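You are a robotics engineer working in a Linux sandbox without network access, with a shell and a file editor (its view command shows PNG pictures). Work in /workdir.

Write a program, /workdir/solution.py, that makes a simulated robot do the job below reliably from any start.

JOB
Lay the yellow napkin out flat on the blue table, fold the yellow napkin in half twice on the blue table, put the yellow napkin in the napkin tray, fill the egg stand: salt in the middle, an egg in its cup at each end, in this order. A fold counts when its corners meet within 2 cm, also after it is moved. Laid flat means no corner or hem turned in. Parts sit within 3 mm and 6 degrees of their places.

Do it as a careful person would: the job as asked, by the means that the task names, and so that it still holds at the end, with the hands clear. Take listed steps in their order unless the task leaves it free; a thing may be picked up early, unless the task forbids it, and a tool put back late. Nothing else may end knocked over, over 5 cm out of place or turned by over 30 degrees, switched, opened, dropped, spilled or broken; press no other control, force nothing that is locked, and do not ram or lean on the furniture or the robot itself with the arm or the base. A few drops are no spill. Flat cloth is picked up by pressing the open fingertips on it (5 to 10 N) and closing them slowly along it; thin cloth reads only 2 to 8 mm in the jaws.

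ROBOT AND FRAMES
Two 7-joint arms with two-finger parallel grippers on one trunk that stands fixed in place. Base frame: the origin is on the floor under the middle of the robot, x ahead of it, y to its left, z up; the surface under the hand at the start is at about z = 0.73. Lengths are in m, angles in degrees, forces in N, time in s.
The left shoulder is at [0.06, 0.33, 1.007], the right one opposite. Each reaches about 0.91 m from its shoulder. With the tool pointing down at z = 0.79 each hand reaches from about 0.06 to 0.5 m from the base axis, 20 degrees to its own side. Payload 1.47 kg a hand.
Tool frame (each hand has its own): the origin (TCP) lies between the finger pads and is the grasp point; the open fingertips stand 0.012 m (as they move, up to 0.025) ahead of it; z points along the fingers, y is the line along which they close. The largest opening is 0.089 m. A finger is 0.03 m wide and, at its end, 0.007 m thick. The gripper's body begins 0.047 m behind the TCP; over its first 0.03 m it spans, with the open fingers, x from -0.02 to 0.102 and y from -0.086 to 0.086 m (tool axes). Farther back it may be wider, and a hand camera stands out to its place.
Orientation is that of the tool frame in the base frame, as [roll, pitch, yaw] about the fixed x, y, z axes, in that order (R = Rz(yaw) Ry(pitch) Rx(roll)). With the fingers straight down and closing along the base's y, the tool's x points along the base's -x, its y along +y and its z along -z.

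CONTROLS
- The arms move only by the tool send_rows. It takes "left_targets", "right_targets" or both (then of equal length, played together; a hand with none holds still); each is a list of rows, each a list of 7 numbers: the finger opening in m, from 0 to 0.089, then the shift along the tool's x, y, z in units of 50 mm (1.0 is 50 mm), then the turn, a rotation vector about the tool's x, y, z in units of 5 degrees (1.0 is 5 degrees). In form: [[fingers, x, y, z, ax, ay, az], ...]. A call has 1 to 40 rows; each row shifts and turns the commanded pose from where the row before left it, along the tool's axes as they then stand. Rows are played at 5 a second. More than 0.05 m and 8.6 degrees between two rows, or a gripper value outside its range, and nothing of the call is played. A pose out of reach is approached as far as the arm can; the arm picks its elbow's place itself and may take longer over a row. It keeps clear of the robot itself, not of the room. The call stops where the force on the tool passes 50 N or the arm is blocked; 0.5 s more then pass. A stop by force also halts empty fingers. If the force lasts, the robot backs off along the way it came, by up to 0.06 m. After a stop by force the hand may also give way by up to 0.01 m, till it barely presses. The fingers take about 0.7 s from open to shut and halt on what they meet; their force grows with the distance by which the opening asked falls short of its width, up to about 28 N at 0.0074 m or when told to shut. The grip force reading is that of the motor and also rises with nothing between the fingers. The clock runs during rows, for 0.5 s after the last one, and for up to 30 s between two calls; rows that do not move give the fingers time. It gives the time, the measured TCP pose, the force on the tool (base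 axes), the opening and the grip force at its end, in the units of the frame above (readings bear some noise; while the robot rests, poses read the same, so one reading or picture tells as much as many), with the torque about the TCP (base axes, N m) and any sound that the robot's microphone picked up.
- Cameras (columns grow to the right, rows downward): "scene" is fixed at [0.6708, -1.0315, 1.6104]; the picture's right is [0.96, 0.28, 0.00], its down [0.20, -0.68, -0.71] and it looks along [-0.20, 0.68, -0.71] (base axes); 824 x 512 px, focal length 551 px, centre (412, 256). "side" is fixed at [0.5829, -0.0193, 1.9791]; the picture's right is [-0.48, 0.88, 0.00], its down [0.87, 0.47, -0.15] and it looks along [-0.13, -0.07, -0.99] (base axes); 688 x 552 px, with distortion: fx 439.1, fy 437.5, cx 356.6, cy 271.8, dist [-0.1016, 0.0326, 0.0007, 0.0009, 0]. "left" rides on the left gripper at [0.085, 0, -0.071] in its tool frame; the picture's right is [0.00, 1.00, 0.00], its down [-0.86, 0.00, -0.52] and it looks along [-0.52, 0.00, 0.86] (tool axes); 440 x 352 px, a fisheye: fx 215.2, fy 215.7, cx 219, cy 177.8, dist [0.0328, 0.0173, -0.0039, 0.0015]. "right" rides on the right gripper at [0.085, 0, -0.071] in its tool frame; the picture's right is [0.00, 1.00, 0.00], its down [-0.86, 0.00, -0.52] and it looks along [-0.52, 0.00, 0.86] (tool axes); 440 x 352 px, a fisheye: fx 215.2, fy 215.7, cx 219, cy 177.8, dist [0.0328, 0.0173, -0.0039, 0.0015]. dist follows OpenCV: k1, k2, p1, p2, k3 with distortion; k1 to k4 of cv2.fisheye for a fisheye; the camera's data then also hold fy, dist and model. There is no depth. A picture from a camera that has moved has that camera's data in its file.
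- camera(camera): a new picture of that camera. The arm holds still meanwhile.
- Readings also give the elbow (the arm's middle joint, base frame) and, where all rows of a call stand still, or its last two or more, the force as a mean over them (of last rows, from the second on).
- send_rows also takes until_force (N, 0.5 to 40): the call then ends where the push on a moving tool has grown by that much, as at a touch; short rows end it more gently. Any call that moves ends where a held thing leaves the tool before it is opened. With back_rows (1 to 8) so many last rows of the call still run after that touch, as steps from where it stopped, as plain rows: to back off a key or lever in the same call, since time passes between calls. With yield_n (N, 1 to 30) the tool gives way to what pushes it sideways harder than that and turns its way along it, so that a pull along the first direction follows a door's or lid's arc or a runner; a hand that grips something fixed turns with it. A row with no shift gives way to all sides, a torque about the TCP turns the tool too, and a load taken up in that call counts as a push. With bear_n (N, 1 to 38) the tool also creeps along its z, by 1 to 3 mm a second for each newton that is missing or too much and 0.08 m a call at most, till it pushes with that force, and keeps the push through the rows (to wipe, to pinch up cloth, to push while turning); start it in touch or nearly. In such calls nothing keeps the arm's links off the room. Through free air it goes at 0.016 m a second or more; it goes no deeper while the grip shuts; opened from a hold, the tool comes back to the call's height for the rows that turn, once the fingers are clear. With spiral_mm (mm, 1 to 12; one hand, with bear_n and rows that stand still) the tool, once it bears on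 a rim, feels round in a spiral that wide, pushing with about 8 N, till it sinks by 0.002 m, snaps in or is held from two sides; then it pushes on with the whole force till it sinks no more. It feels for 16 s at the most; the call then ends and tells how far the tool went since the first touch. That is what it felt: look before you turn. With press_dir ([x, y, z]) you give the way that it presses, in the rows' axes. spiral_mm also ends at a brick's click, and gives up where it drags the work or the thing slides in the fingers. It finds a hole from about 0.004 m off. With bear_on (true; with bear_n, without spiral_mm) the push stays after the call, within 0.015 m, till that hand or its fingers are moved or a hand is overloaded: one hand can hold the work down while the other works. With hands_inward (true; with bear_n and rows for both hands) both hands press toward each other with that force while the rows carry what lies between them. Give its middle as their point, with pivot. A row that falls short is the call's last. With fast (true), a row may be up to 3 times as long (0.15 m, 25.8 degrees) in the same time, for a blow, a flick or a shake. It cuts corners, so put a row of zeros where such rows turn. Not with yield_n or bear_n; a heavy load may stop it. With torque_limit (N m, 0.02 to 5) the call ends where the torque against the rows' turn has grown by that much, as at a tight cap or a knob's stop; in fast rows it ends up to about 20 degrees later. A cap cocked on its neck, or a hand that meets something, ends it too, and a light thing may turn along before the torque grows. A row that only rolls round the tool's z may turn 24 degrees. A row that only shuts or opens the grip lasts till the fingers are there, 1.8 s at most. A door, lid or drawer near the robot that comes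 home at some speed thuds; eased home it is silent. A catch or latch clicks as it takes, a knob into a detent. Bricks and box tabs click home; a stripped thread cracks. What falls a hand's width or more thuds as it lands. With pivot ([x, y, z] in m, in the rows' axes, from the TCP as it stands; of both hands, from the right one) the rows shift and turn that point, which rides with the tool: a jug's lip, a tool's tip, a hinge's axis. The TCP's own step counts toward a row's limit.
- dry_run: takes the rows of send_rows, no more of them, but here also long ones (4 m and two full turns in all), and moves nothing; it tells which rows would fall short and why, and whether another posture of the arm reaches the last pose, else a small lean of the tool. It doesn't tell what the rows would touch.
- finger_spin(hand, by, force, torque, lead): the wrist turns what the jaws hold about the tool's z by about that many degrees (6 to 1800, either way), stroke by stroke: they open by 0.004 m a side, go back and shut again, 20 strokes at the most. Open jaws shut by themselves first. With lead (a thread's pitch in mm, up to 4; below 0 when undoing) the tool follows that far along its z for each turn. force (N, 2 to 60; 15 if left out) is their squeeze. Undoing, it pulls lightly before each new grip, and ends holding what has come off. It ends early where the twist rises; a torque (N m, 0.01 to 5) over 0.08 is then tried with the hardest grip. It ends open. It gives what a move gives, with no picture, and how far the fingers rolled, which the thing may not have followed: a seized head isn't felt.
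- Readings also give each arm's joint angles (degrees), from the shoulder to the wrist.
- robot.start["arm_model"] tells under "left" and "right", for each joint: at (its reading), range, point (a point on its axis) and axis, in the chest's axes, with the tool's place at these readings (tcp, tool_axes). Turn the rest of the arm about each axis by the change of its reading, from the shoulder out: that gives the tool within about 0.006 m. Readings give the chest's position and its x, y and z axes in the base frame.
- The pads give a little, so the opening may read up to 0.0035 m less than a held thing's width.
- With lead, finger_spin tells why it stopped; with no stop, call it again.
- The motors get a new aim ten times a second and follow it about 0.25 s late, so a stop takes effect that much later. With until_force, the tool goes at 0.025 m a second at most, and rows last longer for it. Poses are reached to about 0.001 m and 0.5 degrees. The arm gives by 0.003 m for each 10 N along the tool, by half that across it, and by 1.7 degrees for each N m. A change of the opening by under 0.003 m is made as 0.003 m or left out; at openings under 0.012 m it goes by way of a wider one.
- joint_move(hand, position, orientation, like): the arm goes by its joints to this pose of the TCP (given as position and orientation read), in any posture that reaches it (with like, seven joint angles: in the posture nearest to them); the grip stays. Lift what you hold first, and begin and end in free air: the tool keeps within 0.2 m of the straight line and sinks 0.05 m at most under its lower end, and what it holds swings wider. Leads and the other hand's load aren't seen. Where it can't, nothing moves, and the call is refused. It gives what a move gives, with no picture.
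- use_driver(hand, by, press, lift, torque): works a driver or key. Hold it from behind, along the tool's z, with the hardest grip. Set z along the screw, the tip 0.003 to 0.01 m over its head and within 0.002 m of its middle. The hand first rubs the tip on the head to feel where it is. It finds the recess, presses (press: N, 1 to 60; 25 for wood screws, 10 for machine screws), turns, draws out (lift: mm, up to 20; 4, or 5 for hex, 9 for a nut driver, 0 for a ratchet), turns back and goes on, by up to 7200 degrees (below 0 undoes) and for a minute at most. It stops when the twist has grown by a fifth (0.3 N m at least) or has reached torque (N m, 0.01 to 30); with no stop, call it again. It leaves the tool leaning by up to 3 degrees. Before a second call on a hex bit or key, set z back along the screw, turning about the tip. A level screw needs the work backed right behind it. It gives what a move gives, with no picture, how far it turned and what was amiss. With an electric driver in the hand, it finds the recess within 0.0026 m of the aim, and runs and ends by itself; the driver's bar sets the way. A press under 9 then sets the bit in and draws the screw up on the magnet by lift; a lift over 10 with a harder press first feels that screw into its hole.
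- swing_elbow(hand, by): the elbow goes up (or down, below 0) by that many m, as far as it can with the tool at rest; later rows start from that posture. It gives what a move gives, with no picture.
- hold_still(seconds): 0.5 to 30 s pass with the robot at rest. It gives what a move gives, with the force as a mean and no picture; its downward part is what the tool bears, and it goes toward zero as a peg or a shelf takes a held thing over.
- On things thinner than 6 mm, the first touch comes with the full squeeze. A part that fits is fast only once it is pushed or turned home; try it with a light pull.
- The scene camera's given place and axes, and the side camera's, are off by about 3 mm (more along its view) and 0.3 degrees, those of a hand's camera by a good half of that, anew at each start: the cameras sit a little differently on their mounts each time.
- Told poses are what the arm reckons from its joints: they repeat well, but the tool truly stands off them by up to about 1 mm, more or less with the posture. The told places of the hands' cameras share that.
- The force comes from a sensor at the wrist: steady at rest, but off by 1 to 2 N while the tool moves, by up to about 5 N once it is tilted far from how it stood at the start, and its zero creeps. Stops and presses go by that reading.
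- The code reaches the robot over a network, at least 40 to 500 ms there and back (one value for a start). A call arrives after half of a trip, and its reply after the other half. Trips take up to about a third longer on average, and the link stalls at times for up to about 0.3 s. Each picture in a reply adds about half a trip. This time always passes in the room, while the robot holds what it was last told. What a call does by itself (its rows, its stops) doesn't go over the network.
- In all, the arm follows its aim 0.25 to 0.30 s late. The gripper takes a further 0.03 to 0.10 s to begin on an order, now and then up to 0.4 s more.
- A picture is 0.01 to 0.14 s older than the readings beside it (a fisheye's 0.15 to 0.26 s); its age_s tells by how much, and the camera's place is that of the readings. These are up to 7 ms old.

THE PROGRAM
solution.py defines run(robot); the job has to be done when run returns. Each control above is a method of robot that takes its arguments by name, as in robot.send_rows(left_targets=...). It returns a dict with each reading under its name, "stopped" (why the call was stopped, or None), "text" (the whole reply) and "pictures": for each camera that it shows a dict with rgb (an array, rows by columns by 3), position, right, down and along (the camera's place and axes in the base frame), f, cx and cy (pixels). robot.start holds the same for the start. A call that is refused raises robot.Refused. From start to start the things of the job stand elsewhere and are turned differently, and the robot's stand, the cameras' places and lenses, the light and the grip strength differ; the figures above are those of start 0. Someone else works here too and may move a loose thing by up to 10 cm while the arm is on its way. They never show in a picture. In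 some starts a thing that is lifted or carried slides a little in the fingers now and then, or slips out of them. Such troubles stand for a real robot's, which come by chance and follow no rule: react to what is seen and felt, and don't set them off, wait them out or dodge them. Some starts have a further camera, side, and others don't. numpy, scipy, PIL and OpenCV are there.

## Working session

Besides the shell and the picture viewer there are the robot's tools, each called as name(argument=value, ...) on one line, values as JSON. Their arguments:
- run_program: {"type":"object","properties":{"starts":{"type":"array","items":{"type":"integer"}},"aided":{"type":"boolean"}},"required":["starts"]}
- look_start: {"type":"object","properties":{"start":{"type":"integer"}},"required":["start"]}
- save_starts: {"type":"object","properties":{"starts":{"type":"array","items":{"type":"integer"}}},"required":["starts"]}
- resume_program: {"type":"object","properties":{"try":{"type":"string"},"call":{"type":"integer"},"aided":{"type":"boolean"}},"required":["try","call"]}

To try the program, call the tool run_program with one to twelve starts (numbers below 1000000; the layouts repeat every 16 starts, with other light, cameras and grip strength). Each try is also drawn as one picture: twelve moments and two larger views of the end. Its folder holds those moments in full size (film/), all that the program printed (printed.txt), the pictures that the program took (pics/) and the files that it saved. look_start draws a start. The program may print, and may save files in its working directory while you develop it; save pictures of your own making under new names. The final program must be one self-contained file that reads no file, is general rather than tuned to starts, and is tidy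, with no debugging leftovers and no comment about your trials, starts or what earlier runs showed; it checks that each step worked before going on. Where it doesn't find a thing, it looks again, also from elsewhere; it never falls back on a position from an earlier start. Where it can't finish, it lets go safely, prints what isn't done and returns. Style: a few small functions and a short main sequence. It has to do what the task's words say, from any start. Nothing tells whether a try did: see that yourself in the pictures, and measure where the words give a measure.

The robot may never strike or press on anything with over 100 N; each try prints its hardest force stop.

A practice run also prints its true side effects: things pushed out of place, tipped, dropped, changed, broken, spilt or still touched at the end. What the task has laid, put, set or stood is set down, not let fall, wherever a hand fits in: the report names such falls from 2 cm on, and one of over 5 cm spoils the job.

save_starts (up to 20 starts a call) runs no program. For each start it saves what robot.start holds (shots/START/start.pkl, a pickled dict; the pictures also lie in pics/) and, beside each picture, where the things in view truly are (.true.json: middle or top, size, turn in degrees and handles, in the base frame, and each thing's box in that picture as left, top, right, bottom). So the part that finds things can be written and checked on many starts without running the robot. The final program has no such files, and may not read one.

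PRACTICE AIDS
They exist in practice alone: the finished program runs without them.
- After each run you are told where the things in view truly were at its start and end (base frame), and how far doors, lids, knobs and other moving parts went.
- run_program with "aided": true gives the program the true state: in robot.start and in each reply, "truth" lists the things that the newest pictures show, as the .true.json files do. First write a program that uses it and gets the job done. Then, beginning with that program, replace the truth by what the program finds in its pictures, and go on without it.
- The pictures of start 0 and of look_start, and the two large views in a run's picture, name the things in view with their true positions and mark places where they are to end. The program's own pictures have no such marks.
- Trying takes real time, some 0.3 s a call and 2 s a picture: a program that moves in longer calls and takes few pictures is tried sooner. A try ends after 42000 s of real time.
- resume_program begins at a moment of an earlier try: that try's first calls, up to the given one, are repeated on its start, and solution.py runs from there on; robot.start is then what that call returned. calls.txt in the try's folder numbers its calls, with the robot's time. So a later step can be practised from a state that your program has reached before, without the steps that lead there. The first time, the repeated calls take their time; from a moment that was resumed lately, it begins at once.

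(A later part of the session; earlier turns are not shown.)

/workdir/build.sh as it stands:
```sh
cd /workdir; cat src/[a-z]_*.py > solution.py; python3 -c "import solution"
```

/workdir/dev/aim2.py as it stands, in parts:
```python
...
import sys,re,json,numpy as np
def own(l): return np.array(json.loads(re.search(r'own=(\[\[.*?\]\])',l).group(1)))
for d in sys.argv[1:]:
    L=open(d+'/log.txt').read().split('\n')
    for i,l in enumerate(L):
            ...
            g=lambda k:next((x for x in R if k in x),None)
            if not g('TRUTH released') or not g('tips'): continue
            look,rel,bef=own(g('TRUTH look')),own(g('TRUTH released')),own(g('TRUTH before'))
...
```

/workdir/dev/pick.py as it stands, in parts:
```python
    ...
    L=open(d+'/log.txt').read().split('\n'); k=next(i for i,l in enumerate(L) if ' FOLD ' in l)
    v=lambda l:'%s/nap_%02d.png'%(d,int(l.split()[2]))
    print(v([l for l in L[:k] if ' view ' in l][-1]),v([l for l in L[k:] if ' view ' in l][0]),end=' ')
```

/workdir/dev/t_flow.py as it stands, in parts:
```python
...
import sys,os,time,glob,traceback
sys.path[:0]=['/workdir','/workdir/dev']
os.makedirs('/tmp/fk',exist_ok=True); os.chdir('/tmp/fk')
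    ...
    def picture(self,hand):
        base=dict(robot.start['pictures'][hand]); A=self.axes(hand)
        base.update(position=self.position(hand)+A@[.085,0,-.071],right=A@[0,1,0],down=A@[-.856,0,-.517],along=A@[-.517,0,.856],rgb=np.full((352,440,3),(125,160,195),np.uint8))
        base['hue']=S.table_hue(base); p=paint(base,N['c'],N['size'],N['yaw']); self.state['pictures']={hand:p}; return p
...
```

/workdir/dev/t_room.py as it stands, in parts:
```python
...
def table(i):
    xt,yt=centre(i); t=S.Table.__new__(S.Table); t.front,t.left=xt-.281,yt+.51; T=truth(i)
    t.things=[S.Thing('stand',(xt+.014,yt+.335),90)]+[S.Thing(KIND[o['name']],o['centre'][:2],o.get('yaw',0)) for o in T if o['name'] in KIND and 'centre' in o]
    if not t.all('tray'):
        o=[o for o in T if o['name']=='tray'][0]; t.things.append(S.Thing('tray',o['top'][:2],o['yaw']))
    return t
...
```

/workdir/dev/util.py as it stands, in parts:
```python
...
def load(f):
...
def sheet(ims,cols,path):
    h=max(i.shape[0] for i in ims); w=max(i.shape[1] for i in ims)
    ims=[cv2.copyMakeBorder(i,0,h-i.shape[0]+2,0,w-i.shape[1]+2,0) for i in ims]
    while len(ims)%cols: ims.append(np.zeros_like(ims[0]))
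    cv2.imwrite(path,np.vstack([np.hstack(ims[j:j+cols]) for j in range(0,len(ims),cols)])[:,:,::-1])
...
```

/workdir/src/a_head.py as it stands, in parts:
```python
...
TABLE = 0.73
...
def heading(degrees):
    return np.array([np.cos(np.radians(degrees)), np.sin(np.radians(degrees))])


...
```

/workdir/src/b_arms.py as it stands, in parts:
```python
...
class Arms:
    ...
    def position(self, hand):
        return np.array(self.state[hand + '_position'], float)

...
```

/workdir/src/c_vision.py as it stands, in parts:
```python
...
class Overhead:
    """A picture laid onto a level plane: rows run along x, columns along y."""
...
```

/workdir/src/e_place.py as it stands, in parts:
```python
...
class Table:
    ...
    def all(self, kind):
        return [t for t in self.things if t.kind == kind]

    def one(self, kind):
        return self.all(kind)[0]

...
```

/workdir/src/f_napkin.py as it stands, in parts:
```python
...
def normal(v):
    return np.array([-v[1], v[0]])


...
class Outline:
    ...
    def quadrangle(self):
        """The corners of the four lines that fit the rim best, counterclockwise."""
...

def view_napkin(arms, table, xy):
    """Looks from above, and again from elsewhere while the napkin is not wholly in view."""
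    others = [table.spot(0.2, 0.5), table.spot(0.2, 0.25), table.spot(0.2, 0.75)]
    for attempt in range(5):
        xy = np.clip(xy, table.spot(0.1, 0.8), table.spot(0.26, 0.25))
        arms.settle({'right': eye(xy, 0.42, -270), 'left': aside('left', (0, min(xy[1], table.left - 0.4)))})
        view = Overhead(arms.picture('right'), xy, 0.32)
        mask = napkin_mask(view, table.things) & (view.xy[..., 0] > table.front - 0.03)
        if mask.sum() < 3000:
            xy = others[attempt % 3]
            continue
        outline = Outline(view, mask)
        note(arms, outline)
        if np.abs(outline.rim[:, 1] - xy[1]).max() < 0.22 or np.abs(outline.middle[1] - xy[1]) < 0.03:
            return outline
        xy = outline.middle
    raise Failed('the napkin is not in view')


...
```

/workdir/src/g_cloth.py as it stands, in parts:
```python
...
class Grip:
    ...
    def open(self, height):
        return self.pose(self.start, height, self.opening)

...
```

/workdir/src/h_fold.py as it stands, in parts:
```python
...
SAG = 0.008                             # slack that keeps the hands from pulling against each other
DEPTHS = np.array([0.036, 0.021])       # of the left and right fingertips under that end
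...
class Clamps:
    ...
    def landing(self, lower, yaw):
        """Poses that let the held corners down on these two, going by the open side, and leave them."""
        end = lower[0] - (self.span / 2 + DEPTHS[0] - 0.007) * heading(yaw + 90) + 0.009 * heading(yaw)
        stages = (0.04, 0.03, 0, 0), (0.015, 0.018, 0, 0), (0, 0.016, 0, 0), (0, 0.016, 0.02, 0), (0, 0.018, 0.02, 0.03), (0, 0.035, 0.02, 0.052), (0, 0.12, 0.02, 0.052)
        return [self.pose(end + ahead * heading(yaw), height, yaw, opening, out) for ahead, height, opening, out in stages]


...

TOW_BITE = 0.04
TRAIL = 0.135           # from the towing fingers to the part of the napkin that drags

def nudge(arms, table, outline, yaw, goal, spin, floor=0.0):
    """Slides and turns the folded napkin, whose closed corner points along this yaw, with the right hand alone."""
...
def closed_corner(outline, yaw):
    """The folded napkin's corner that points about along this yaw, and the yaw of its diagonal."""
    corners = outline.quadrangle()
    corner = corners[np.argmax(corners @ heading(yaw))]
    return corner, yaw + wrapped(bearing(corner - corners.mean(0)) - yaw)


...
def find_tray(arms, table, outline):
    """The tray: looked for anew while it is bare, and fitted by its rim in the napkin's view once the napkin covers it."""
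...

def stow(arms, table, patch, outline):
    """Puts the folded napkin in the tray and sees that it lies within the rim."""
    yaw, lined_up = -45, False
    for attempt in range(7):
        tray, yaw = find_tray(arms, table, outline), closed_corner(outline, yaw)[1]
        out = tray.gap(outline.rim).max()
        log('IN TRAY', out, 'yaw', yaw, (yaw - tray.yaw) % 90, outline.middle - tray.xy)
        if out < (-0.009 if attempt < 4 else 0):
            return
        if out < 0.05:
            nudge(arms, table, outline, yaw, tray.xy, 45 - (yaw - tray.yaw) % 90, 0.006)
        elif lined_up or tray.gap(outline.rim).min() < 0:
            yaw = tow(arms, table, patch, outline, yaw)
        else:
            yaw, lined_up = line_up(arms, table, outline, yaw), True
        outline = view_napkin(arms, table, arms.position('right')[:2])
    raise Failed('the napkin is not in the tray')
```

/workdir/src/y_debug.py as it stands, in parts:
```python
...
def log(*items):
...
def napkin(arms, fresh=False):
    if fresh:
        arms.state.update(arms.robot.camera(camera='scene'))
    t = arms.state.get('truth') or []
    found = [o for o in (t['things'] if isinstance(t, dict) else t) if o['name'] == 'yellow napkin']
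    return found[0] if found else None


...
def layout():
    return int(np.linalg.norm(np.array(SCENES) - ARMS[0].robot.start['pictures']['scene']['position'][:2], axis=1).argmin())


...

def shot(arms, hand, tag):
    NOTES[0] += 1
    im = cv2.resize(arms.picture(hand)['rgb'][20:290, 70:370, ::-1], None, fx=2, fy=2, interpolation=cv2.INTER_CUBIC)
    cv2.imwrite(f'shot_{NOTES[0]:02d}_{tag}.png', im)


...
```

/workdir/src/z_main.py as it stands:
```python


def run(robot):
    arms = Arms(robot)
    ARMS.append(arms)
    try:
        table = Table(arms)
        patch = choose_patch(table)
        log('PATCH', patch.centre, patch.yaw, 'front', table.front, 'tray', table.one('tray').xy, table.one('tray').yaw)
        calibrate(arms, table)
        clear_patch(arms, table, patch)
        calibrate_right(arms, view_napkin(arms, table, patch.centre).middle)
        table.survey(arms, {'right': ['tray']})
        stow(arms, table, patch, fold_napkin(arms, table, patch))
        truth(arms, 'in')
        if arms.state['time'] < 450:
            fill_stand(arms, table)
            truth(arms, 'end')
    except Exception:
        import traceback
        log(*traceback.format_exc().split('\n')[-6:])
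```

View /workdir/v/m.png

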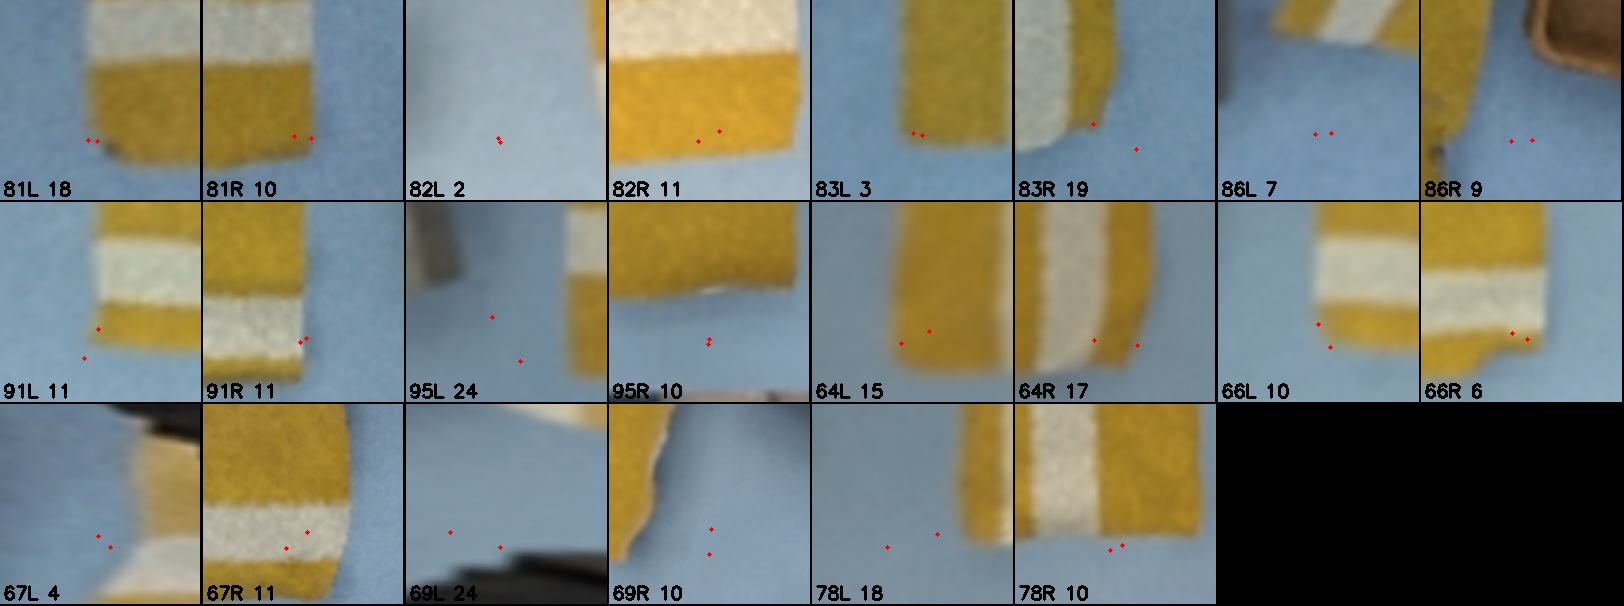

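```bash
cd /workdir; cat > dev/half.py <<'E'
"""close crops of both corner pairs after fold 1"""
import sys; sys.path[:0]=['/workdir','/workdir/dev']
from util import *; import re,ast
ims=[]
for d in sys.argv[1:]:
    L=open(d+'/log.txt').read().split('\n')
    r=next((i for i,l in enumerate(L) if 'TRUTH released' in l),None)
    if r is None: continue
    v=next(l for l in L[r:] if ' view ' in l); n=int(v.split()[2]); own=np.array(ast.literal_eval(re.search(r'own=(\[\[.*?\]\])',v).group(1)))
    im=cv2.imread(d+'/nap_%02d.png'%n)[:,:,::-1]; own=own[np.argsort(-own[:,1])]
    g=np.argwhere((im==(0,255,0)).all(-1)); mid=g[:,1].mean()
    for pair,s,pts in ((own[:2],'L',g[g[:,1]<mid]),(own[2:],'R',g[g[:,1]>mid])):
        gap=1000*np.linalg.norm(pair[0]-pair[1])
        if gap<14: continue
        c=pts.mean(0).astype(int)+60; p=cv2.copyMakeBorder(im,60,60,60,60,0)
        crop=cv2.resize(p[c[0]-70:c[0]+20,c[1]-45:c[1]+45],None,fx=2.2,fy=2.2,interpolation=cv2.INTER_CUBIC)
        cv2.putText(crop,'%s%s %d'%(d[-2:],s,gap),(3,15),0,.6,(0,0,0),2); ims.append(crop)
sheet(ims,8,'v/m.png')
E
python3 dev/half.py runs/048* runs/040_start6[4-9] runs/040_start78
```

```text
(no output)
```

View /workdir/v/m.png

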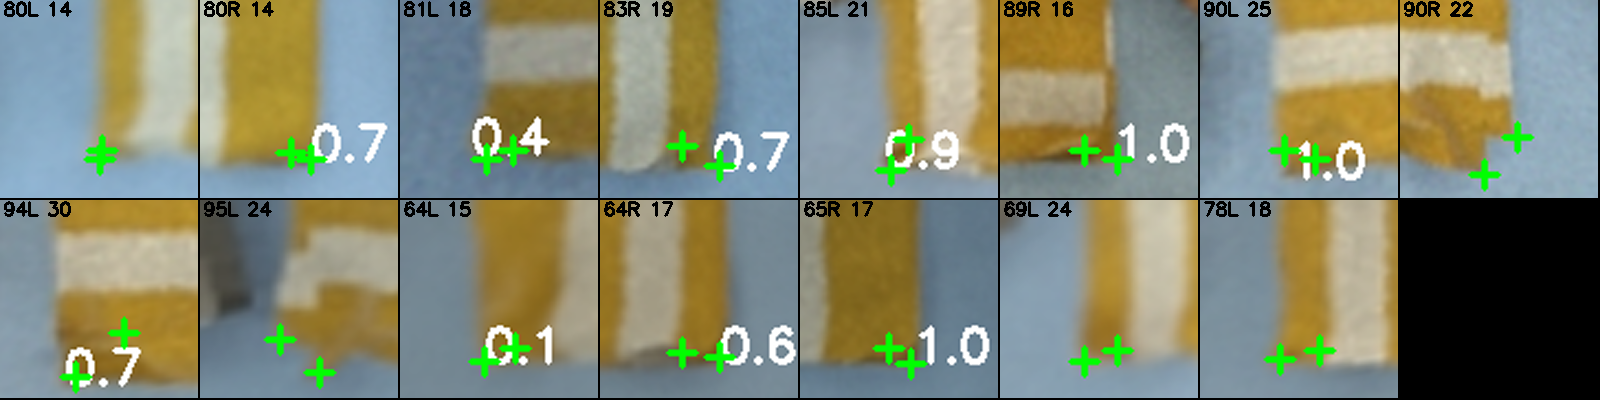

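```bash
cd /workdir; cat > /tmp/mc.py <<'E'
import numpy as np
r=np.random.default_rng(0); N=20000
top=np.array([[-7,-15,3,17],[-4,2,10,13],[1,1,4,1],[-5,-8,0,9],[-16,9,1,3],[-8,3,5,16],[-11,3,8,9],[-2,-6,4,12],[-1,1,5,11]],float)
low=np.array([[-6,-8,3,0],[-4,-7,11,0],[-11,-6,7,0],[2,2,1,1],[15,5,0,4],[24,1,0,0],[-1,5,0,1],[-3,9,0,1],[8,15,0,5]],float)
def run(s,k,tow,towp,tamp=0):
    t=top[r.integers(9,size=N)].copy(); l=low[r.integers(9,size=N)].copy()
    t[:,:2]=t[:,:2]*k+r.normal(0,towp,(N,2)); l[:,:2]=l[:,:2]*k+r.normal(0,towp,(N,2))
    d=r.normal(0,np.hypot(s,tow),(N,2))
    P=np.stack([np.c_[d+t[:,:2]/2,t[:,2]],np.c_[d-t[:,:2]/2,t[:,3]],np.c_[l[:,:2]/2,l[:,2]],np.c_[-l[:,:2]/2,l[:,3]]],1)
    if tamp:
        wall=P[...,:2].min(1,keepdims=True)+tamp; P[...,:2]=np.maximum(P[...,:2],wall)
    D=P[:,:,None]-P[:,None]
    return [round((np.linalg.norm(D[...,:n],axis=-1).max((1,2))<=20).mean(),2) for n in (3,2)]
for name,a in dict(base=(6,1,2.5,3),loop=(3,1,2.5,3),fold1=(6,.7,2.5,3),both=(3,.7,2.5,3),notow=(3,.7,0,0),tamp5=(6,.7,2.5,3,5),tamp10=(6,.7,2.5,3,10),all5=(3,.7,2.5,3,5)).items(): print(name,run(*a))
E
python3 /tmp/mc.py
```

```text
base [np.float64(0.55), np.float64(0.67)]
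loop [np.float64(0.69), np.float64(0.79)]
fold1 [np.float64(0.75), np.float64(0.86)]
both [np.float64(0.9), np.float64(0.97)]
notow [np.float64(0.97), np.float64(1.0)]
tamp5 [np.float64(0.93), np.float64(0.98)]
tamp10 [np.float64(0.98), np.float64(1.0)]
all5 [np.float64(0.98), np.float64(1.0)]
```

```bash
cd /workdir; python3 - <<'E'
def sub(p,a,b,n=1):
    s=open(p).read(); assert s.count(a)>=1,(p,a); assert n!=1 or s.count(a)==1,(p,a,s.count(a)); open(p,'w').write(s.replace(a,b))
p='src/h_fold.py'
sub(p,"(self.span / 2 + DEPTHS[0] - 0.007) * heading(yaw + 90) + 0.009 * heading(yaw)","(self.span / 2 + 0.034) * heading(yaw + 90) + 0.006 * heading(yaw)")
sub(p,'''def stow(arms, table, patch, outline):''','''def square_up(arms, table, outline, yaw, over):
    """Slides the folded napkin's open corner into the tray's corner and so far beyond, where the rim evens its layers."""
    tray, middle = table.one('tray'), outline.quadrangle().mean(0)
    spin = 45 - (yaw - tray.yaw) % 90
    sides = heading(yaw + np.array([-45, 45]))
    rim = (outline.rim - middle) @ sides
    reach = -rim[(rim < -0.045).all(1)].min(0)
    log('SQUARE', over, spin, reach, TRAY_FLOOR / 2 + (middle - tray.xy) @ heading(yaw + spin + np.array([-45, 45])) - reach)
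    return nudge(arms, table, outline, yaw, tray.xy - heading(yaw + spin + np.array([-45, 45])) @ (TRAY_FLOOR / 2 + over - reach), spin, 0.006)


def stow(arms, table, patch, outline):''')
sub(p,"TOW_BITE = 0.04\n","TRAY_FLOOR = 0.233\nTOW_BITE = 0.04\n")
sub(p,'''        if out < (-0.009 if attempt < 4 else 0):
            return
''','''        if out < (-0.009 if attempt < 4 else 0):
            in_tray(arms, yaw)
            for over in (-0.004, 0.008, 0.008):
                square_up(arms, table, outline, yaw, over)
                outline = view_napkin(arms, table, tray.xy, TABLE + 0.01)
                tray, yaw = find_tray(arms, table, outline), closed_corner(outline, yaw)[1]
                in_tray(arms, yaw, tray)
            return
''')
sub(p,"        outline = view_napkin(arms, table, arms.position('right')[:2])\n","        outline = view_napkin(arms, table, arms.position('right')[:2], TABLE + 0.01)\n")
p='src/f_napkin.py'
sub(p,"def view_napkin(arms, table, xy):","def view_napkin(arms, table, xy, z=TABLE):")
sub(p,"view = Overhead(arms.picture('right'), xy, 0.32)","view = Overhead(arms.picture('right'), xy, 0.32, z)")
sub('src/y_debug.py',"def shot(","""def in_tray(arms, yaw, seen=None):
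    n = napkin(arms, True)
    t = arms.state.get('truth') or []
    t = [o for o in (t['things'] if isinstance(t, dict) else t) if o['name'] in ('tray', 'napkin tray')]
    if n and t:
        c, xy, a = np.array(n['own_corners']), np.array(t[0].get('centre', t[0].get('top')))[:2], t[0].get('turn', t[0].get('yaw', 0))
        d = yaw + 45 - (yaw - a) % 90
        q = np.c_[(c[:, :2] - xy) @ heading(d + np.array([-45, 45])) + 0.1165, c[:, 2] - 0.736]
        log('WALLS', round(1000 * spatial.distance.pdist(c).max()), np.round(q * 1000).astype(int).tolist(), 'top', n['top_z'], 'tray', xy, a, None if seen is None else (seen.xy - xy) * 1000)


def shot(""")
sub('src/z_main.py',"if arms.state['time'] < 450:","if layout() in (4, 12) and arms.state['time'] < 500:")
E
python3 - <<'E'
import json
d=json.load(open('/workdir/shots/4/pics/000_scene.true.json'))
for o in d['things']:
    if 'tray' in o['name']: print(o)
E
sh build.sh; W=170 G='SQUARE|Failed|File|NUDGE' timeout 500 python3 dev/t_flow.py 9 0 | tail -20
```

```text
{'name': 'tray', 'top': [0.714, -0.423, 0.736], 'size': [0.233, 0.233], 'yaw': -76.0}
== layout 9 4.5 s
 115.8 NUDGE [0.0181, 0.0065] -39.051
 150.2 NUDGE [-0.0447, -0.0106] 0.419
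 161.6 SQUARE -0.004 -1.142 [0.081, 0.0811] [0.0362, 0.0363]
 161.6 NUDGE [-0.0366, 0.0272] -1.142
 173.0 SQUARE 0.008 -1.617 [0.0812, 0.081] [0.0152, -0.0094]
 173.0 NUDGE [-0.0013, 0.0232] -1.617
 184.4 SQUARE 0.008 -0.732 [0.0812, 0.0811] [-0.0042, -0.0096]
 184.4 NUDGE [0.0012, 0.004] -0.732
== layout 0 4.3 s
 115.8 NUDGE [0.2274, -0.0627] -74.051
 151.2 NUDGE [-0.0256, 0.0165] -20.139
 164.4 SQUARE -0.004 -1.199 [0.081, 0.081] [0.0339, 0.0357]
 164.4 NUDGE [0.0337, 0.0277] -1.199
 177.4 SQUARE 0.008 4.048 [0.081, 0.081] [-0.0096, 0.0124]
 177.4 NUDGE [-0.0005, 0.0205] 4.048
 190.4 SQUARE 0.008 0.302 [0.0813, 0.0812] [-0.0101, -0.0073]
 190.4 NUDGE [-0.002, 0.0008] 0.302
```

run_program(starts=[96,98,99,100,101,103,104,106,108,109,110,111], aided=true)

```text
start 96: the program ran to its end; ended at 505 s after 294 calls; force stops 0; side effects: none; picture: runs/052_start96/film.png
truly, at the start (base frame, m): yellow napkin middle [0.49, -0.238, 0.754], its own corners [[0.557, -0.243, 0.731], [0.5, -0.328, 0.733], [0.451, -0.306, 0.731], [0.51, -0.154, 0.731]], 19% lying open; blue table top [0.551, -0.215, 0.73], turned -90.0 degrees; tray top [0.43, -0.536, 0.736], turned -84.0 degrees; egg cup middle [0.474, 0.206, 0.753], turned -118.0 degrees; boiled egg middle [0.346, 0.148, 0.762], turned -98.0 degrees; egg cup middle [0.442, -0.053, 0.753], turned 177.0 degrees; boiled egg middle [0.454, 0.088, 0.758], turned -89.0 degrees; salt shaker middle [0.361, -0.058, 0.76], turned 162.0 degrees; egg stand middle [0.565, 0.12, 0.74], turned -90.0 degrees; pulp egg holder middle [0.341, 0.111, 0.74], turned -98.0 degrees; napkin tray middle [0.43, -0.536, 0.744], turned -84.0 degrees; radio tuning knob middle [0.599, 0.531, 0.956], turned to 0.0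 degrees (shut 0.0, open 270.0)
truly, at the end (base frame, m): yellow napkin middle [0.462, -0.501, 0.739], its own corners [[0.526, -0.412, 0.737], [0.534, -0.412, 0.738], [0.516, -0.423, 0.744], [0.521, -0.414, 0.737]], 26% lying open; blue table top [0.551, -0.215, 0.73], turned -90.0 degrees; tray top [0.43, -0.536, 0.736], turned -84.0 degrees; egg cup middle [0.474, 0.206, 0.753], turned -118.0 degrees; boiled egg middle [0.311, 0.147, 0.762], turned -109.0 degrees; egg cup middle [0.662, 0.068, 0.753], turned 176.0 degrees; boiled egg middle [0.454, 0.088, 0.758], turned -89.0 degrees; salt shaker middle [0.363, 0.239, 0.746], turned 170.0 degrees; napkin tray middle [0.43, -0.536, 0.744], turned -84.0 degrees; terrace window handle middle [0.775, -0.528, 1.349], turned to 0.0 degrees (shut 0.0, open 90.0)
truly, parts that move: radio tuning knob turns from 0 (shut) to 270 (open) degrees: 0 at the start, 0 to 0 on the way, 0 at the end; radio volume knob turns from 0 (shut) to 270 (open) degrees: 0 at the start, 0 to 0 on the way, 0 at the end; terrace window handle turns from 0 (shut) to 90 (open) degrees: 0 at the start, 0 to 0 on the way, 0 at the end; coaster drawer slides from 0 (shut) to 328 (open) mm: 0 at the start, 0 to 0 on the way, 0 at the end

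start 98: the program ran to its end; ended at 410 s after 226 calls; force stops 0; side effects: none; picture: runs/052_start98/film.png
truly, at the start (base frame, m): yellow napkin middle [0.553, -0.116, 0.75], its own corners [[0.618, -0.109, 0.731], [0.605, -0.201, 0.731], [0.535, -0.185, 0.731], [0.562, -0.022, 0.731]], 18% lying open; blue table top [0.601, -0.115, 0.73], turned -90.0 degrees; tray top [0.604, -0.388, 0.736], turned -91.0 degrees; egg cup middle [0.508, 0.334, 0.753], turned 92.0 degrees; boiled egg middle [0.319, 0.29, 0.758], turned 144.0 degrees; egg cup middle [0.511, 0.165, 0.753], turned 174.0 degrees; boiled egg middle [0.382, -0.007, 0.758], turned -58.0 degrees; salt shaker middle [0.348, 0.071, 0.76], turned -87.0 degrees; pulp egg holder middle [0.4, 0.22, 0.74], turned -90.0 degrees; napkin tray middle [0.604, -0.388, 0.744], turned -91.0 degrees; egg stand middle [0.615, 0.22, 0.74], turned -90.0 degrees
truly, at the end (base frame, m): yellow napkin middle [0.568, -0.359, 0.74], its own corners [[0.494, -0.27, 0.748], [0.499, -0.289, 0.741], [0.495, -0.278, 0.737], [0.489, -0.286, 0.737]], 25% lying open; blue table top [0.601, -0.115, 0.73], turned -90.0 degrees; tray top [0.604, -0.388, 0.736], turned -91.0 degrees; egg cup middle [0.508, 0.334, 0.753], turned 92.0 degrees; boiled egg middle [0.319, 0.29, 0.758], turned 144.0 degrees; egg cup middle [0.511, 0.165, 0.753], turned 174.0 degrees; boiled egg middle [0.398, 0.182, 0.762], turned -58.0 degrees; salt shaker middle [0.488, 0.246, 0.76], turned -87.0 degrees; napkin tray middle [0.604, -0.388, 0.744], turned -91.0 degrees; terrace window handle middle [0.825, -0.428, 1.349], turned to 0.0 degrees (shut 0.0, open 90.0); pulp egg holder middle [0.4, 0.22, 0.74], turned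 -90.0 degrees
truly, parts that move: terrace window handle turns from 0 (shut) to 90 (open) degrees: 0 at the start, 0 to 0 on the way, 0 at the end; radio tuning knob turns from 0 (shut) to 270 (open) degrees: 0 at the start, 0 to 0 on the way, 0 at the end; radio volume knob turns from 0 (shut) to 270 (open) degrees: 0 at the start, 0 to 0 on the way, 0 at the end; coaster drawer slides from 0 (shut) to 328 (open) mm: 0 at the start, 0 to 0 on the way, 0 at the end

start 99: the program ran to its end; ended at 438 s after 281 calls; force stops 0; side effects: none; picture: runs/052_start99/film.png
truly, at the start (base frame, m): yellow napkin middle [0.527, -0.235, 0.749], its own corners [[0.6, -0.24, 0.731], [0.586, -0.324, 0.734], [0.511, -0.295, 0.731], [0.529, -0.136, 0.731]], 23% lying open; blue table top [0.601, -0.215, 0.73], turned -90.0 degrees; tray top [0.605, -0.518, 0.736], turned -95.0 degrees; egg cup middle [0.522, 0.104, 0.753], turned -3.0 degrees; boiled egg middle [0.345, 0.152, 0.758], turned 54.0 degrees; egg cup middle [0.594, -0.033, 0.753], turned 9.0 degrees; boiled egg middle [0.422, -0.063, 0.758], turned -116.0 degrees; salt shaker middle [0.435, 0.258, 0.76], turned 151.0 degrees; pulp egg holder middle [0.4, 0.12, 0.74], turned -90.0 degrees; egg stand middle [0.615, 0.12, 0.74], turned -90.0 degrees; radio tuning knob middle [0.649, 0.531, 0.956], turned to 0.0 degrees (shut 0.0, open 270.0)
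truly, at the end (base frame, m): yellow napkin middle [0.577, -0.482, 0.74], its own corners [[0.507, -0.399, 0.739], [0.509, -0.405, 0.739], [0.501, -0.395, 0.747], [0.501, -0.397, 0.748]], 25% lying open; blue table top [0.601, -0.215, 0.73], turned -90.0 degrees; tray top [0.605, -0.518, 0.736], turned -95.0 degrees; egg cup middle [0.522, 0.104, 0.753], turned -3.0 degrees; boiled egg middle [0.345, 0.152, 0.758], turned 54.0 degrees; egg cup middle [0.502, 0.186, 0.753], turned 24.0 degrees; boiled egg middle [0.406, 0.079, 0.762], turned -117.0 degrees; salt shaker middle [0.435, 0.258, 0.76], turned 151.0 degrees; napkin tray middle [0.605, -0.518, 0.744], turned -95.0 degrees; terrace window handle middle [0.824, -0.528, 1.349], turned to 0.0 degrees (shut 0.0, open 90.0)
truly, parts that move: radio tuning knob turns from 0 (shut) to 270 (open) degrees: 0 at the start, 0 to 0 on the way, 0 at the end; terrace window handle turns from 0 (shut) to 90 (open) degrees: 0 at the start, 0 to 0 on the way, 0 at the end; radio volume knob turns from 0 (shut) to 270 (open) degrees: 0 at the start, 0 to 0 on the way, 0 at the end; coaster drawer slides from 0 (shut) to 328 (open) mm: 0 at the start, 0 to 0 on the way, 0 at the end

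start 100: the program ran to its end; ended at 353 s after 239 calls; force stops 0; side effects: none; picture: runs/052_start100/film.png
truly, at the start (base frame, m): yellow napkin middle [0.632, -0.195, 0.751], its own corners [[0.671, -0.238, 0.731], [0.616, -0.306, 0.732], [0.579, -0.185, 0.731], [0.68, -0.11, 0.731]], 18% lying open; blue table top [0.701, -0.165, 0.73], turned -90.0 degrees; tray top [0.714, -0.423, 0.736], turned -76.0 degrees; egg cup middle [0.56, 0.301, 0.753], turned -84.0 degrees; boiled egg middle [0.482, 0.296, 0.758], turned -25.0 degrees; egg cup middle [0.555, 0.047, 0.753], turned -51.0 degrees; boiled egg middle [0.476, -0.036, 0.758], turned 89.0 degrees; salt shaker middle [0.631, 0.272, 0.76], turned -178.0 degrees; pulp egg holder middle [0.5, 0.17, 0.74], turned -90.0 degrees; egg stand middle [0.715, 0.17, 0.74], turned -90.0 degrees; radio tuning knob middle [0.749, 0.581, 0.956], turned to 0.0 degrees (shut 0.0, open 270.0)
truly, at the end (base frame, m): yellow napkin middle [0.679, -0.408, 0.739], its own corners [[0.579, -0.349, 0.741], [0.603, -0.352, 0.742], [0.584, -0.354, 0.74], [0.585, -0.357, 0.74]], 26% lying open; blue table top [0.701, -0.165, 0.73], turned -90.0 degrees; tray top [0.714, -0.423, 0.736], turned -76.0 degrees; egg cup middle [0.56, 0.301, 0.753], turned -84.0 degrees; boiled egg middle [0.482, 0.296, 0.758], turned -25.0 degrees; egg cup middle [0.594, 0.148, 0.753], turned -51.0 degrees; boiled egg middle [0.499, 0.132, 0.762], turned 89.0 degrees; salt shaker middle [0.631, 0.272, 0.76], turned -178.0 degrees; napkin tray middle [0.714, -0.423, 0.744], turned -76.0 degrees; terrace window handle middle [0.924, -0.478, 1.349], turned to 0.0 degrees (shut 0.0, open 90.0)
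truly, parts that move: radio tuning knob turns from 0 (shut) to 270 (open) degrees: 0 at the start, 0 to 0 on the way, 0 at the end; terrace window handle turns from 0 (shut) to 90 (open) degrees: 0 at the start, 0 to 0 on the way, 0 at the end; radio volume knob turns from 0 (shut) to 270 (open) degrees: 0 at the start, 0 to 0 on the way, 0 at the end; coaster drawer slides from 0 (shut) to 328 (open) mm: 0 at the start, 0 to 0 on the way, 0 at the end

start 101: the program ran to its end; ended at 378 s after 252 calls; force stops 0; side effects: none; picture: runs/052_start101/film.png
truly, at the start (base frame, m): yellow napkin middle [0.441, -0.096, 0.751], its own corners [[0.516, -0.093, 0.731], [0.486, -0.186, 0.731], [0.426, -0.164, 0.731], [0.433, 0.031, 0.731]], 21% lying open; blue table top [0.551, -0.115, 0.73], turned -90.0 degrees; tray top [0.452, -0.367, 0.736], turned -117.0 degrees; egg cup middle [0.428, 0.334, 0.753], turned -98.0 degrees; boiled egg middle [0.327, 0.326, 0.758], turned 25.0 degrees; egg cup middle [0.352, 0.102, 0.753], turned 173.0 degrees; boiled egg middle [0.328, 0.242, 0.75], turned -71.0 degrees; salt shaker middle [0.49, 0.053, 0.76], turned 147.0 degrees; pulp egg holder middle [0.419, 0.221, 0.74], turned -97.0 degrees; egg stand middle [0.565, 0.22, 0.74], turned -90.0 degrees; radio tuning knob middle [0.599, 0.631, 0.956], turned to 0.0 degrees (shut 0.0, open 270.0); napkin tray middle [0.452, -0.367, 0.744], turned -117.0 degrees; radio volume knob middle [0.599, 0.678, 0.956], turned to 0.0 degrees (shut 0.0, open 270.0); coaster drawer middle [0.46, 0.675, 0.775], slid to 0.0 (shut 0.0, open 0.328)
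truly, at the end (base frame, m): yellow napkin middle [0.438, -0.341, 0.74], its own corners [[0.404, -0.232, 0.743], [0.409, -0.229, 0.751], [0.408, -0.239, 0.742], [0.403, -0.243, 0.739]], 26% lying open; blue table top [0.551, -0.115, 0.73], turned -90.0 degrees; tray top [0.452, -0.367, 0.736], turned -117.0 degrees; egg cup middle [0.428, 0.334, 0.753], turned -98.0 degrees; boiled egg middle [0.327, 0.326, 0.758], turned 25.0 degrees; egg cup middle [0.665, 0.192, 0.753], turned 172.0 degrees; boiled egg middle [0.328, 0.242, 0.75], turned -71.0 degrees; salt shaker middle [0.664, 0.281, 0.76], turned 147.0 degrees; napkin tray middle [0.452, -0.367, 0.744], turned -117.0 degrees; terrace window handle middle [0.775, -0.428, 1.349], turned to 0.0 degrees (shut 0.0, open 90.0); pulp egg holder middle [0.419, 0.221, 0.74], turned -97.0 degrees
truly, parts that move: radio tuning knob turns from 0 (shut) to 270 (open) degrees: 0 at the start, 0 to 0 on the way, 0 at the end; radio volume knob turns from 0 (shut) to 270 (open) degrees: 0 at the start, 0 to 0 on the way, 0 at the end; coaster drawer slides from 0 (shut) to 328 (open) mm: 0 at the start, 0 to 0 on the way, 0 at the end; terrace window handle turns from 0 (shut) to 90 (open) degrees: 0 at the start, 0 to 0 on the way, 0 at the end

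start 103: the program ran to its end; ended at 517 s after 279 calls; force stops 0; side effects: none; picture: runs/052_start103/film.png
truly, at the start (base frame, m): yellow napkin middle [0.61, -0.187, 0.752], its own corners [[0.663, -0.22, 0.731], [0.599, -0.284, 0.731], [0.578, -0.206, 0.731], [0.649, -0.074, 0.731]], 19% lying open; blue table top [0.651, -0.165, 0.73], turned -90.0 degrees; tray top [0.677, -0.481, 0.736], turned -117.0 degrees; egg cup middle [0.484, 0.292, 0.753], turned 33.0 degrees; boiled egg middle [0.376, 0.256, 0.758], turned -129.0 degrees; egg cup middle [0.562, 0.012, 0.753], turned -1.0 degrees; boiled egg middle [0.43, 0.025, 0.758], turned 55.0 degrees; salt shaker middle [0.579, 0.206, 0.76], turned 4.0 degrees; egg stand middle [0.665, 0.17, 0.74], turned -90.0 degrees; pulp egg holder middle [0.45, 0.17, 0.74], turned -90.0 degrees; radio tuning knob middle [0.699, 0.581, 0.956], turned to 0.0 degrees (shut 0.0, open 270.0); radio volume knob middle [0.699, 0.628, 0.956], turned to 0.0 degrees (shut 0.0, open 270.0); coaster drawer middle [0.56, 0.625, 0.775], slid to 0.0 (shut 0.0, open 0.328)
truly, at the end (base frame, m): yellow napkin middle [0.659, -0.446, 0.74], its own corners [[0.627, -0.332, 0.737], [0.627, -0.335, 0.738], [0.628, -0.342, 0.737], [0.617, -0.351, 0.737]], 26% lying open; blue table top [0.651, -0.165, 0.73], turned -90.0 degrees; tray top [0.677, -0.481, 0.736], turned -117.0 degrees; egg cup middle [0.484, 0.292, 0.753], turned 33.0 degrees; boiled egg middle [0.376, 0.256, 0.758], turned -129.0 degrees; egg cup middle [0.541, 0.139, 0.753], turned 59.0 degrees; boiled egg middle [0.451, 0.132, 0.762], turned 56.0 degrees; salt shaker middle [0.579, 0.206, 0.76], turned 4.0 degrees; napkin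 tray middle [0.677, -0.481, 0.744], turned -117.0 degrees; terrace window handle middle [0.874, -0.478, 1.349], turned to 0.0 degrees (shut 0.0, open 90.0)
truly, parts that move: radio tuning knob turns from 0 (shut) to 270 (open) degrees: 0 at the start, 0 to 0 on the way, 0 at the end; radio volume knob turns from 0 (shut) to 270 (open) degrees: 0 at the start, 0 to 0 on the way, 0 at the end; coaster drawer slides from 0 (shut) to 328 (open) mm: 0 at the start, 0 to 0 on the way, 0 at the end; terrace window handle turns from 0 (shut) to 90 (open) degrees: 0 at the start, 0 to 0 on the way, 0 at the end

start 104: the program ran to its end; ended at 163 s after 104 calls; force stops 0; side effects: none; picture: runs/052_start104/film.png
truly, at the start (base frame, m): yellow napkin middle [0.485, -0.098, 0.751], its own corners [[0.549, -0.125, 0.731], [0.49, -0.2, 0.731], [0.411, -0.129, 0.733], [0.476, 0.02, 0.731]], 19% lying open; blue table top [0.551, -0.065, 0.73], turned -90.0 degrees; tray top [0.56, -0.363, 0.736], turned -90.0 degrees; egg cup middle [0.475, 0.34, 0.753], turned 97.0 degrees; boiled egg middle [0.403, 0.39, 0.758], turned -10.0 degrees; egg cup middle [0.381, 0.051, 0.753], turned 180.0 degrees; boiled egg middle [0.289, 0.247, 0.758], turned -166.0 degrees; salt shaker middle [0.434, 0.254, 0.76], turned -173.0 degrees; egg stand middle [0.565, 0.27, 0.74], turned -90.0 degrees; pulp egg holder middle [0.35, 0.27, 0.74], turned -90.0 degrees; radio tuning knob middle [0.599, 0.681, 0.956], turned to 0.0 degrees (shut 0.0, open 270.0); napkin tray middle [0.56, -0.363, 0.744], turned -90.0 degrees; radio middle [0.65, 0.78, 0.996], turned -90.0 degrees
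truly, at the end (base frame, m): yellow napkin middle [0.485, -0.098, 0.751], its own corners [[0.549, -0.125, 0.731], [0.49, -0.2, 0.731], [0.411, -0.129, 0.733], [0.476, 0.02, 0.731]], 19% lying open; blue table top [0.551, -0.065, 0.73], turned -90.0 degrees; tray top [0.56, -0.363, 0.736], turned -90.0 degrees; egg cup middle [0.475, 0.34, 0.753], turned 97.0 degrees; boiled egg middle [0.403, 0.39, 0.758], turned -10.0 degrees; egg cup middle [0.381, 0.051, 0.753], turned 180.0 degrees; boiled egg middle [0.289, 0.247, 0.758], turned -166.0 degrees; salt shaker middle [0.434, 0.254, 0.76], turned -173.0 degrees; pulp egg holder middle [0.35, 0.27, 0.74], turned -90.0 degrees; napkin tray middle [0.56, -0.363, 0.744], turned -90.0 degrees; egg stand middle [0.565, 0.27, 0.74], turned -90.0 degrees; terrace window handle middle [0.775, -0.378, 1.349], turned to 0.0 degrees (shut 0.0, open 90.0)
truly, parts that move: radio tuning knob turns from 0 (shut) to 270 (open) degrees: 0 at the start, 0 to 0 on the way, 0 at the end; terrace window handle turns from 0 (shut) to 90 (open) degrees: 0 at the start, 0 to 0 on the way, 0 at the end

start 106: the program ran to its end; ended at 372 s after 208 calls; force stops 0; side effects: none; picture: runs/052_start106/film.png
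truly, at the start (base frame, m): yellow napkin middle [0.613, -0.121, 0.754], its own corners [[0.644, -0.15, 0.731], [0.582, -0.214, 0.731], [0.576, -0.161, 0.757], [0.643, 0.006, 0.732]], 17% lying open; blue table top [0.651, -0.165, 0.73], turned -90.0 degrees; tray top [0.63, -0.507, 0.736], turned -95.0 degrees; egg cup middle [0.584, 0.235, 0.753], turned -3.0 degrees; boiled egg middle [0.5, 0.274, 0.758], turned -174.0 degrees; egg cup middle [0.589, 0.134, 0.753], turned 89.0 degrees; boiled egg middle [0.442, 0.044, 0.762], turned -106.0 degrees; salt shaker middle [0.463, 0.185, 0.76], turned -172.0 degrees; napkin tray middle [0.63, -0.507, 0.744], turned -95.0 degrees; pulp egg holder middle [0.452, 0.08, 0.74], turned -106.0 degrees
truly, at the end (base frame, m): yellow napkin middle [0.507, -0.178, 0.731], its own corners [[0.345, -0.092, 0.719], [0.668, -0.111, 0.738], [0.668, -0.102, 0.744], [0.357, -0.12, 0.739]], 49% lying open; blue table top [0.651, -0.165, 0.73], turned -90.0 degrees; tray top [0.63, -0.507, 0.736], turned -95.0 degrees; egg cup middle [0.584, 0.235, 0.753], turned -3.0 degrees; boiled egg middle [0.5, 0.274, 0.758], turned -174.0 degrees; egg cup middle [0.589, 0.134, 0.753], turned 89.0 degrees; boiled egg middle [0.442, 0.044, 0.762], turned -106.0 degrees; salt shaker middle [0.463, 0.185, 0.76], turned -172.0 degrees; pulp egg holder middle [0.452, 0.08, 0.74], turned -106.0 degrees; egg stand middle [0.665, 0.17, 0.74], turned -90.0 degrees
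truly, parts that move: terrace window handle turns from 0 (shut) to 90 (open) degrees: 0 at the start, 0 to 0 on the way, 0 at the end; radio tuning knob turns from 0 (shut) to 270 (open) degrees: 0 at the start, 0 to 0 on the way, 0 at the end; radio volume knob turns from 0 (shut) to 270 (open) degrees: 0 at the start, 0 to 0 on the way, 0 at the end; coaster drawer slides from 0 (shut) to 328 (open) mm: 0 at the start, 0 to 0 on the way, 0 at the end

start 108: the program ran to its end; ended at 359 s after 228 calls; force stops 0; side effects: none; picture: runs/052_start108/film.png
truly, at the start (base frame, m): yellow napkin middle [0.696, -0.058, 0.748], its own corners [[0.765, -0.05, 0.731], [0.751, -0.138, 0.738], [0.677, -0.128, 0.738], [0.694, 0.047, 0.731]], 20% lying open; tray top [0.678, -0.331, 0.736], turned -109.0 degrees; egg cup middle [0.597, 0.397, 0.753], turned 177.0 degrees; boiled egg middle [0.516, 0.381, 0.758], turned -133.0 degrees; egg cup middle [0.755, 0.12, 0.753], turned 128.0 degrees; boiled egg middle [0.442, 0.225, 0.758], turned -25.0 degrees; salt shaker middle [0.603, 0.241, 0.76], turned 26.0 degrees; pulp egg holder middle [0.5, 0.27, 0.74], turned -90.0 degrees; egg stand middle [0.715, 0.27, 0.74], turned -90.0 degrees
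truly, at the end (base frame, m): yellow napkin middle [0.661, -0.299, 0.74], its own corners [[0.615, -0.19, 0.737], [0.623, -0.194, 0.738], [0.617, -0.2, 0.739], [0.613, -0.206, 0.738]], 26% lying open; blue table top [0.701, -0.065, 0.73], turned -90.0 degrees; tray top [0.678, -0.331, 0.736], turned -109.0 degrees; egg cup middle [0.597, 0.397, 0.753], turned 177.0 degrees; boiled egg middle [0.516, 0.381, 0.758], turned -133.0 degrees; egg cup middle [0.625, 0.32, 0.753], turned 90.0 degrees; boiled egg middle [0.442, 0.225, 0.758], turned -25.0 degrees; salt shaker middle [0.603, 0.241, 0.76], turned 26.0 degrees; napkin tray middle [0.678, -0.331, 0.744], turned -109.0 degrees; terrace window handle middle [0.925, -0.378, 1.349], turned to 0.0 degrees (shut 0.0, open 90.0)
truly, parts that move: terrace window handle turns from 0 (shut) to 90 (open) degrees: 0 at the start, 0 to 0 on the way, 0 at the end; radio tuning knob turns from 0 (shut) to 270 (open) degrees: 0 at the start, 0 to 0 on the way, 0 at the end; radio volume knob turns from 0 (shut) to 270 (open) degrees: 0 at the start, 0 to 0 on the way, 0 at the end; coaster drawer slides from 0 (shut) to 328 (open) mm: 0 at the start, 0 to 0 on the way, 0 at the end

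start 109: the program ran to its end; ended at 512 s after 277 calls; force stops 0; side effects: none; picture: runs/052_start109/film.png
truly, at the start (base frame, m): yellow napkin middle [0.632, -0.211, 0.75], its own corners [[0.666, -0.26, 0.731], [0.593, -0.302, 0.73], [0.58, -0.207, 0.731], [0.685, -0.146, 0.731]], 18% lying open; tray top [0.689, -0.506, 0.736], turned -79.0 degrees; egg cup middle [0.542, 0.233, 0.753], turned -166.0 degrees; boiled egg middle [0.45, 0.157, 0.762], turned -90.0 degrees; egg cup middle [0.583, 0.006, 0.753], turned -171.0 degrees; boiled egg middle [0.483, -0.074, 0.758], turned 115.0 degrees; salt shaker middle [0.417, -0.091, 0.76], turned 143.0 degrees; pulp egg holder middle [0.45, 0.12, 0.74], turned -90.0 degrees; egg stand middle [0.665, 0.12, 0.74], turned -90.0 degrees; napkin tray middle [0.689, -0.506, 0.744], turned -79.0 degrees
truly, at the end (base frame, m): yellow napkin middle [0.65, -0.483, 0.74], its own corners [[0.559, -0.425, 0.738], [0.561, -0.419, 0.742], [0.554, -0.419, 0.737], [0.561, -0.425, 0.739]], 25% lying open; blue table top [0.651, -0.215, 0.73], turned -90.0 degrees; tray top [0.689, -0.506, 0.736], turned -79.0 degrees; egg cup middle [0.542, 0.233, 0.753], turned -166.0 degrees; boiled egg middle [0.45, 0.159, 0.762], turned -90.0 degrees; egg cup middle [0.567, 0.083, 0.753], turned 159.0 degrees; boiled egg middle [0.449, 0.086, 0.762], turned 85.0 degrees; salt shaker middle [0.406, 0.243, 0.76], turned 98.0 degrees; napkin tray middle [0.689, -0.506, 0.744], turned -79.0 degrees; terrace window handle middle [0.874, -0.528, 1.349], turned to 0.0 degrees (shut 0.0, open 90.0)
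truly, parts that move: terrace window handle turns from 0 (shut) to 90 (open) degrees: 0 at the start, 0 to 0 on the way, 0 at the end; radio tuning knob turns from 0 (shut) to 270 (open) degrees: 0 at the start, 0 to 0 on the way, 0 at the end; radio volume knob turns from 0 (shut) to 270 (open) degrees: 0 at the start, 0 to 0 on the way, 0 at the end; coaster drawer slides from 0 (shut) to 328 (open) mm: 0 at the start, 0 to 0 on the way, 0 at the end

start 110: the program ran to its end; ended at 428 s after 257 calls; force stops 0; side effects: none; picture: runs/052_start110/film.png
truly, at the start (base frame, m): yellow napkin middle [0.603, -0.031, 0.75], its own corners [[0.679, -0.026, 0.731], [0.649, -0.123, 0.732], [0.597, -0.094, 0.731], [0.6, 0.095, 0.736]], 23% lying open; blue table top [0.651, -0.065, 0.73], turned -90.0 degrees; tray top [0.648, -0.396, 0.736], turned -66.0 degrees; egg cup middle [0.545, 0.346, 0.753], turned 40.0 degrees; boiled egg middle [0.435, 0.302, 0.762], turned -79.0 degrees; egg cup middle [0.546, 0.266, 0.753], turned 180.0 degrees; boiled egg middle [0.449, 0.229, 0.762], turned -79.0 degrees; salt shaker middle [0.412, 0.096, 0.76], turned 104.0 degrees; pulp egg holder middle [0.442, 0.266, 0.74], turned -79.0 degrees; egg stand middle [0.665, 0.27, 0.74], turned -90.0 degrees
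truly, at the end (base frame, m): yellow napkin middle [0.665, -0.354, 0.74], its own corners [[0.699, -0.251, 0.737], [0.708, -0.262, 0.75], [0.707, -0.246, 0.737], [0.692, -0.254, 0.741]], 26% lying open; blue table top [0.651, -0.065, 0.73], turned -90.0 degrees; tray top [0.648, -0.396, 0.736], turned -66.0 degrees; egg cup middle [0.545, 0.346, 0.753], turned 40.0 degrees; boiled egg middle [0.435, 0.302, 0.762], turned -79.0 degrees; egg cup middle [0.546, 0.266, 0.753], turned 180.0 degrees; boiled egg middle [0.449, 0.229, 0.762], turned -79.0 degrees; salt shaker middle [0.408, 0.385, 0.76], turned 59.0 degrees; napkin tray middle [0.648, -0.396, 0.744], turned -66.0 degrees; terrace window handle middle [0.875, -0.378, 1.349], turned to 0.0 degrees (shut 0.0, open 90.0)
truly, parts that move: terrace window handle turns from 0 (shut) to 90 (open) degrees: 0 at the start, 0 to 0 on the way, 0 at the end; radio tuning knob turns from 0 (shut) to 270 (open) degrees: 0 at the start, 0 to 0 on the way, 0 at the end; radio volume knob turns from 0 (shut) to 270 (open) degrees: 0 at the start, 0 to 0 on the way, 0 at the end; coaster drawer slides from 0 (shut) to 328 (open) mm: 0 at the start, 0 to 0 on the way, 0 at the end; jam cupboard drawer slides from 0 (shut) to 242 (open) mm: 0 at the start, 0 to 0 on the way, 0 at the end

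start 111: the program ran to its end; ended at 370 s after 252 calls; force stops 0; side effects: none; picture: runs/052_start111/film.png
truly, at the start (base frame, m): yellow napkin middle [0.637, -0.146, 0.753], its own corners [[0.696, -0.152, 0.731], [0.639, -0.251, 0.731], [0.569, -0.185, 0.731], [0.654, -0.028, 0.731]], 17% lying open; tray top [0.654, -0.475, 0.736], turned -124.0 degrees; egg cup middle [0.565, 0.18, 0.753], turned -57.0 degrees; boiled egg middle [0.456, 0.262, 0.758], turned 104.0 degrees; egg cup middle [0.595, 0.029, 0.753], turned -93.0 degrees; boiled egg middle [0.465, 0.129, 0.762], turned -76.0 degrees; salt shaker middle [0.451, -0.056, 0.76], turned -99.0 degrees; pulp egg holder middle [0.456, 0.165, 0.74], turned -76.0 degrees; egg stand middle [0.665, 0.17, 0.74], turned -90.0 degrees
truly, at the end (base frame, m): yellow napkin middle [0.645, -0.438, 0.739], its own corners [[0.631, -0.322, 0.743], [0.629, -0.33, 0.741], [0.627, -0.329, 0.737], [0.624, -0.334, 0.737]], 26% lying open; blue table top [0.651, -0.165, 0.73], turned -90.0 degrees; tray top [0.654, -0.475, 0.736], turned -124.0 degrees; egg cup middle [0.565, 0.18, 0.753], turned -57.0 degrees; boiled egg middle [0.456, 0.262, 0.758], turned 104.0 degrees; egg cup middle [0.566, 0.268, 0.753], turned -63.0 degrees; boiled egg middle [0.465, 0.129, 0.762], turned -76.0 degrees; salt shaker middle [0.536, 0.118, 0.76], turned -24.0 degrees; napkin tray middle [0.654, -0.475, 0.744], turned -124.0 degrees; terrace window handle middle [0.874, -0.478, 1.349], turned to 0.0 degrees (shut 0.0, open 90.0)
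truly, parts that move: terrace window handle turns from 0 (shut) to 90 (open) degrees: 0 at the start, 0 to 0 on the way, 0 at the end; radio tuning knob turns from 0 (shut) to 270 (open) degrees: 0 at the start, 0 to 0 on the way, 0 at the end; radio volume knob turns from 0 (shut) to 270 (open) degrees: 0 at the start, 0 to 0 on the way, 0 at the end; coaster drawer slides from 0 (shut) to 328 (open) mm: 0 at the start, 0 to 0 on the way, 0 at the end
```

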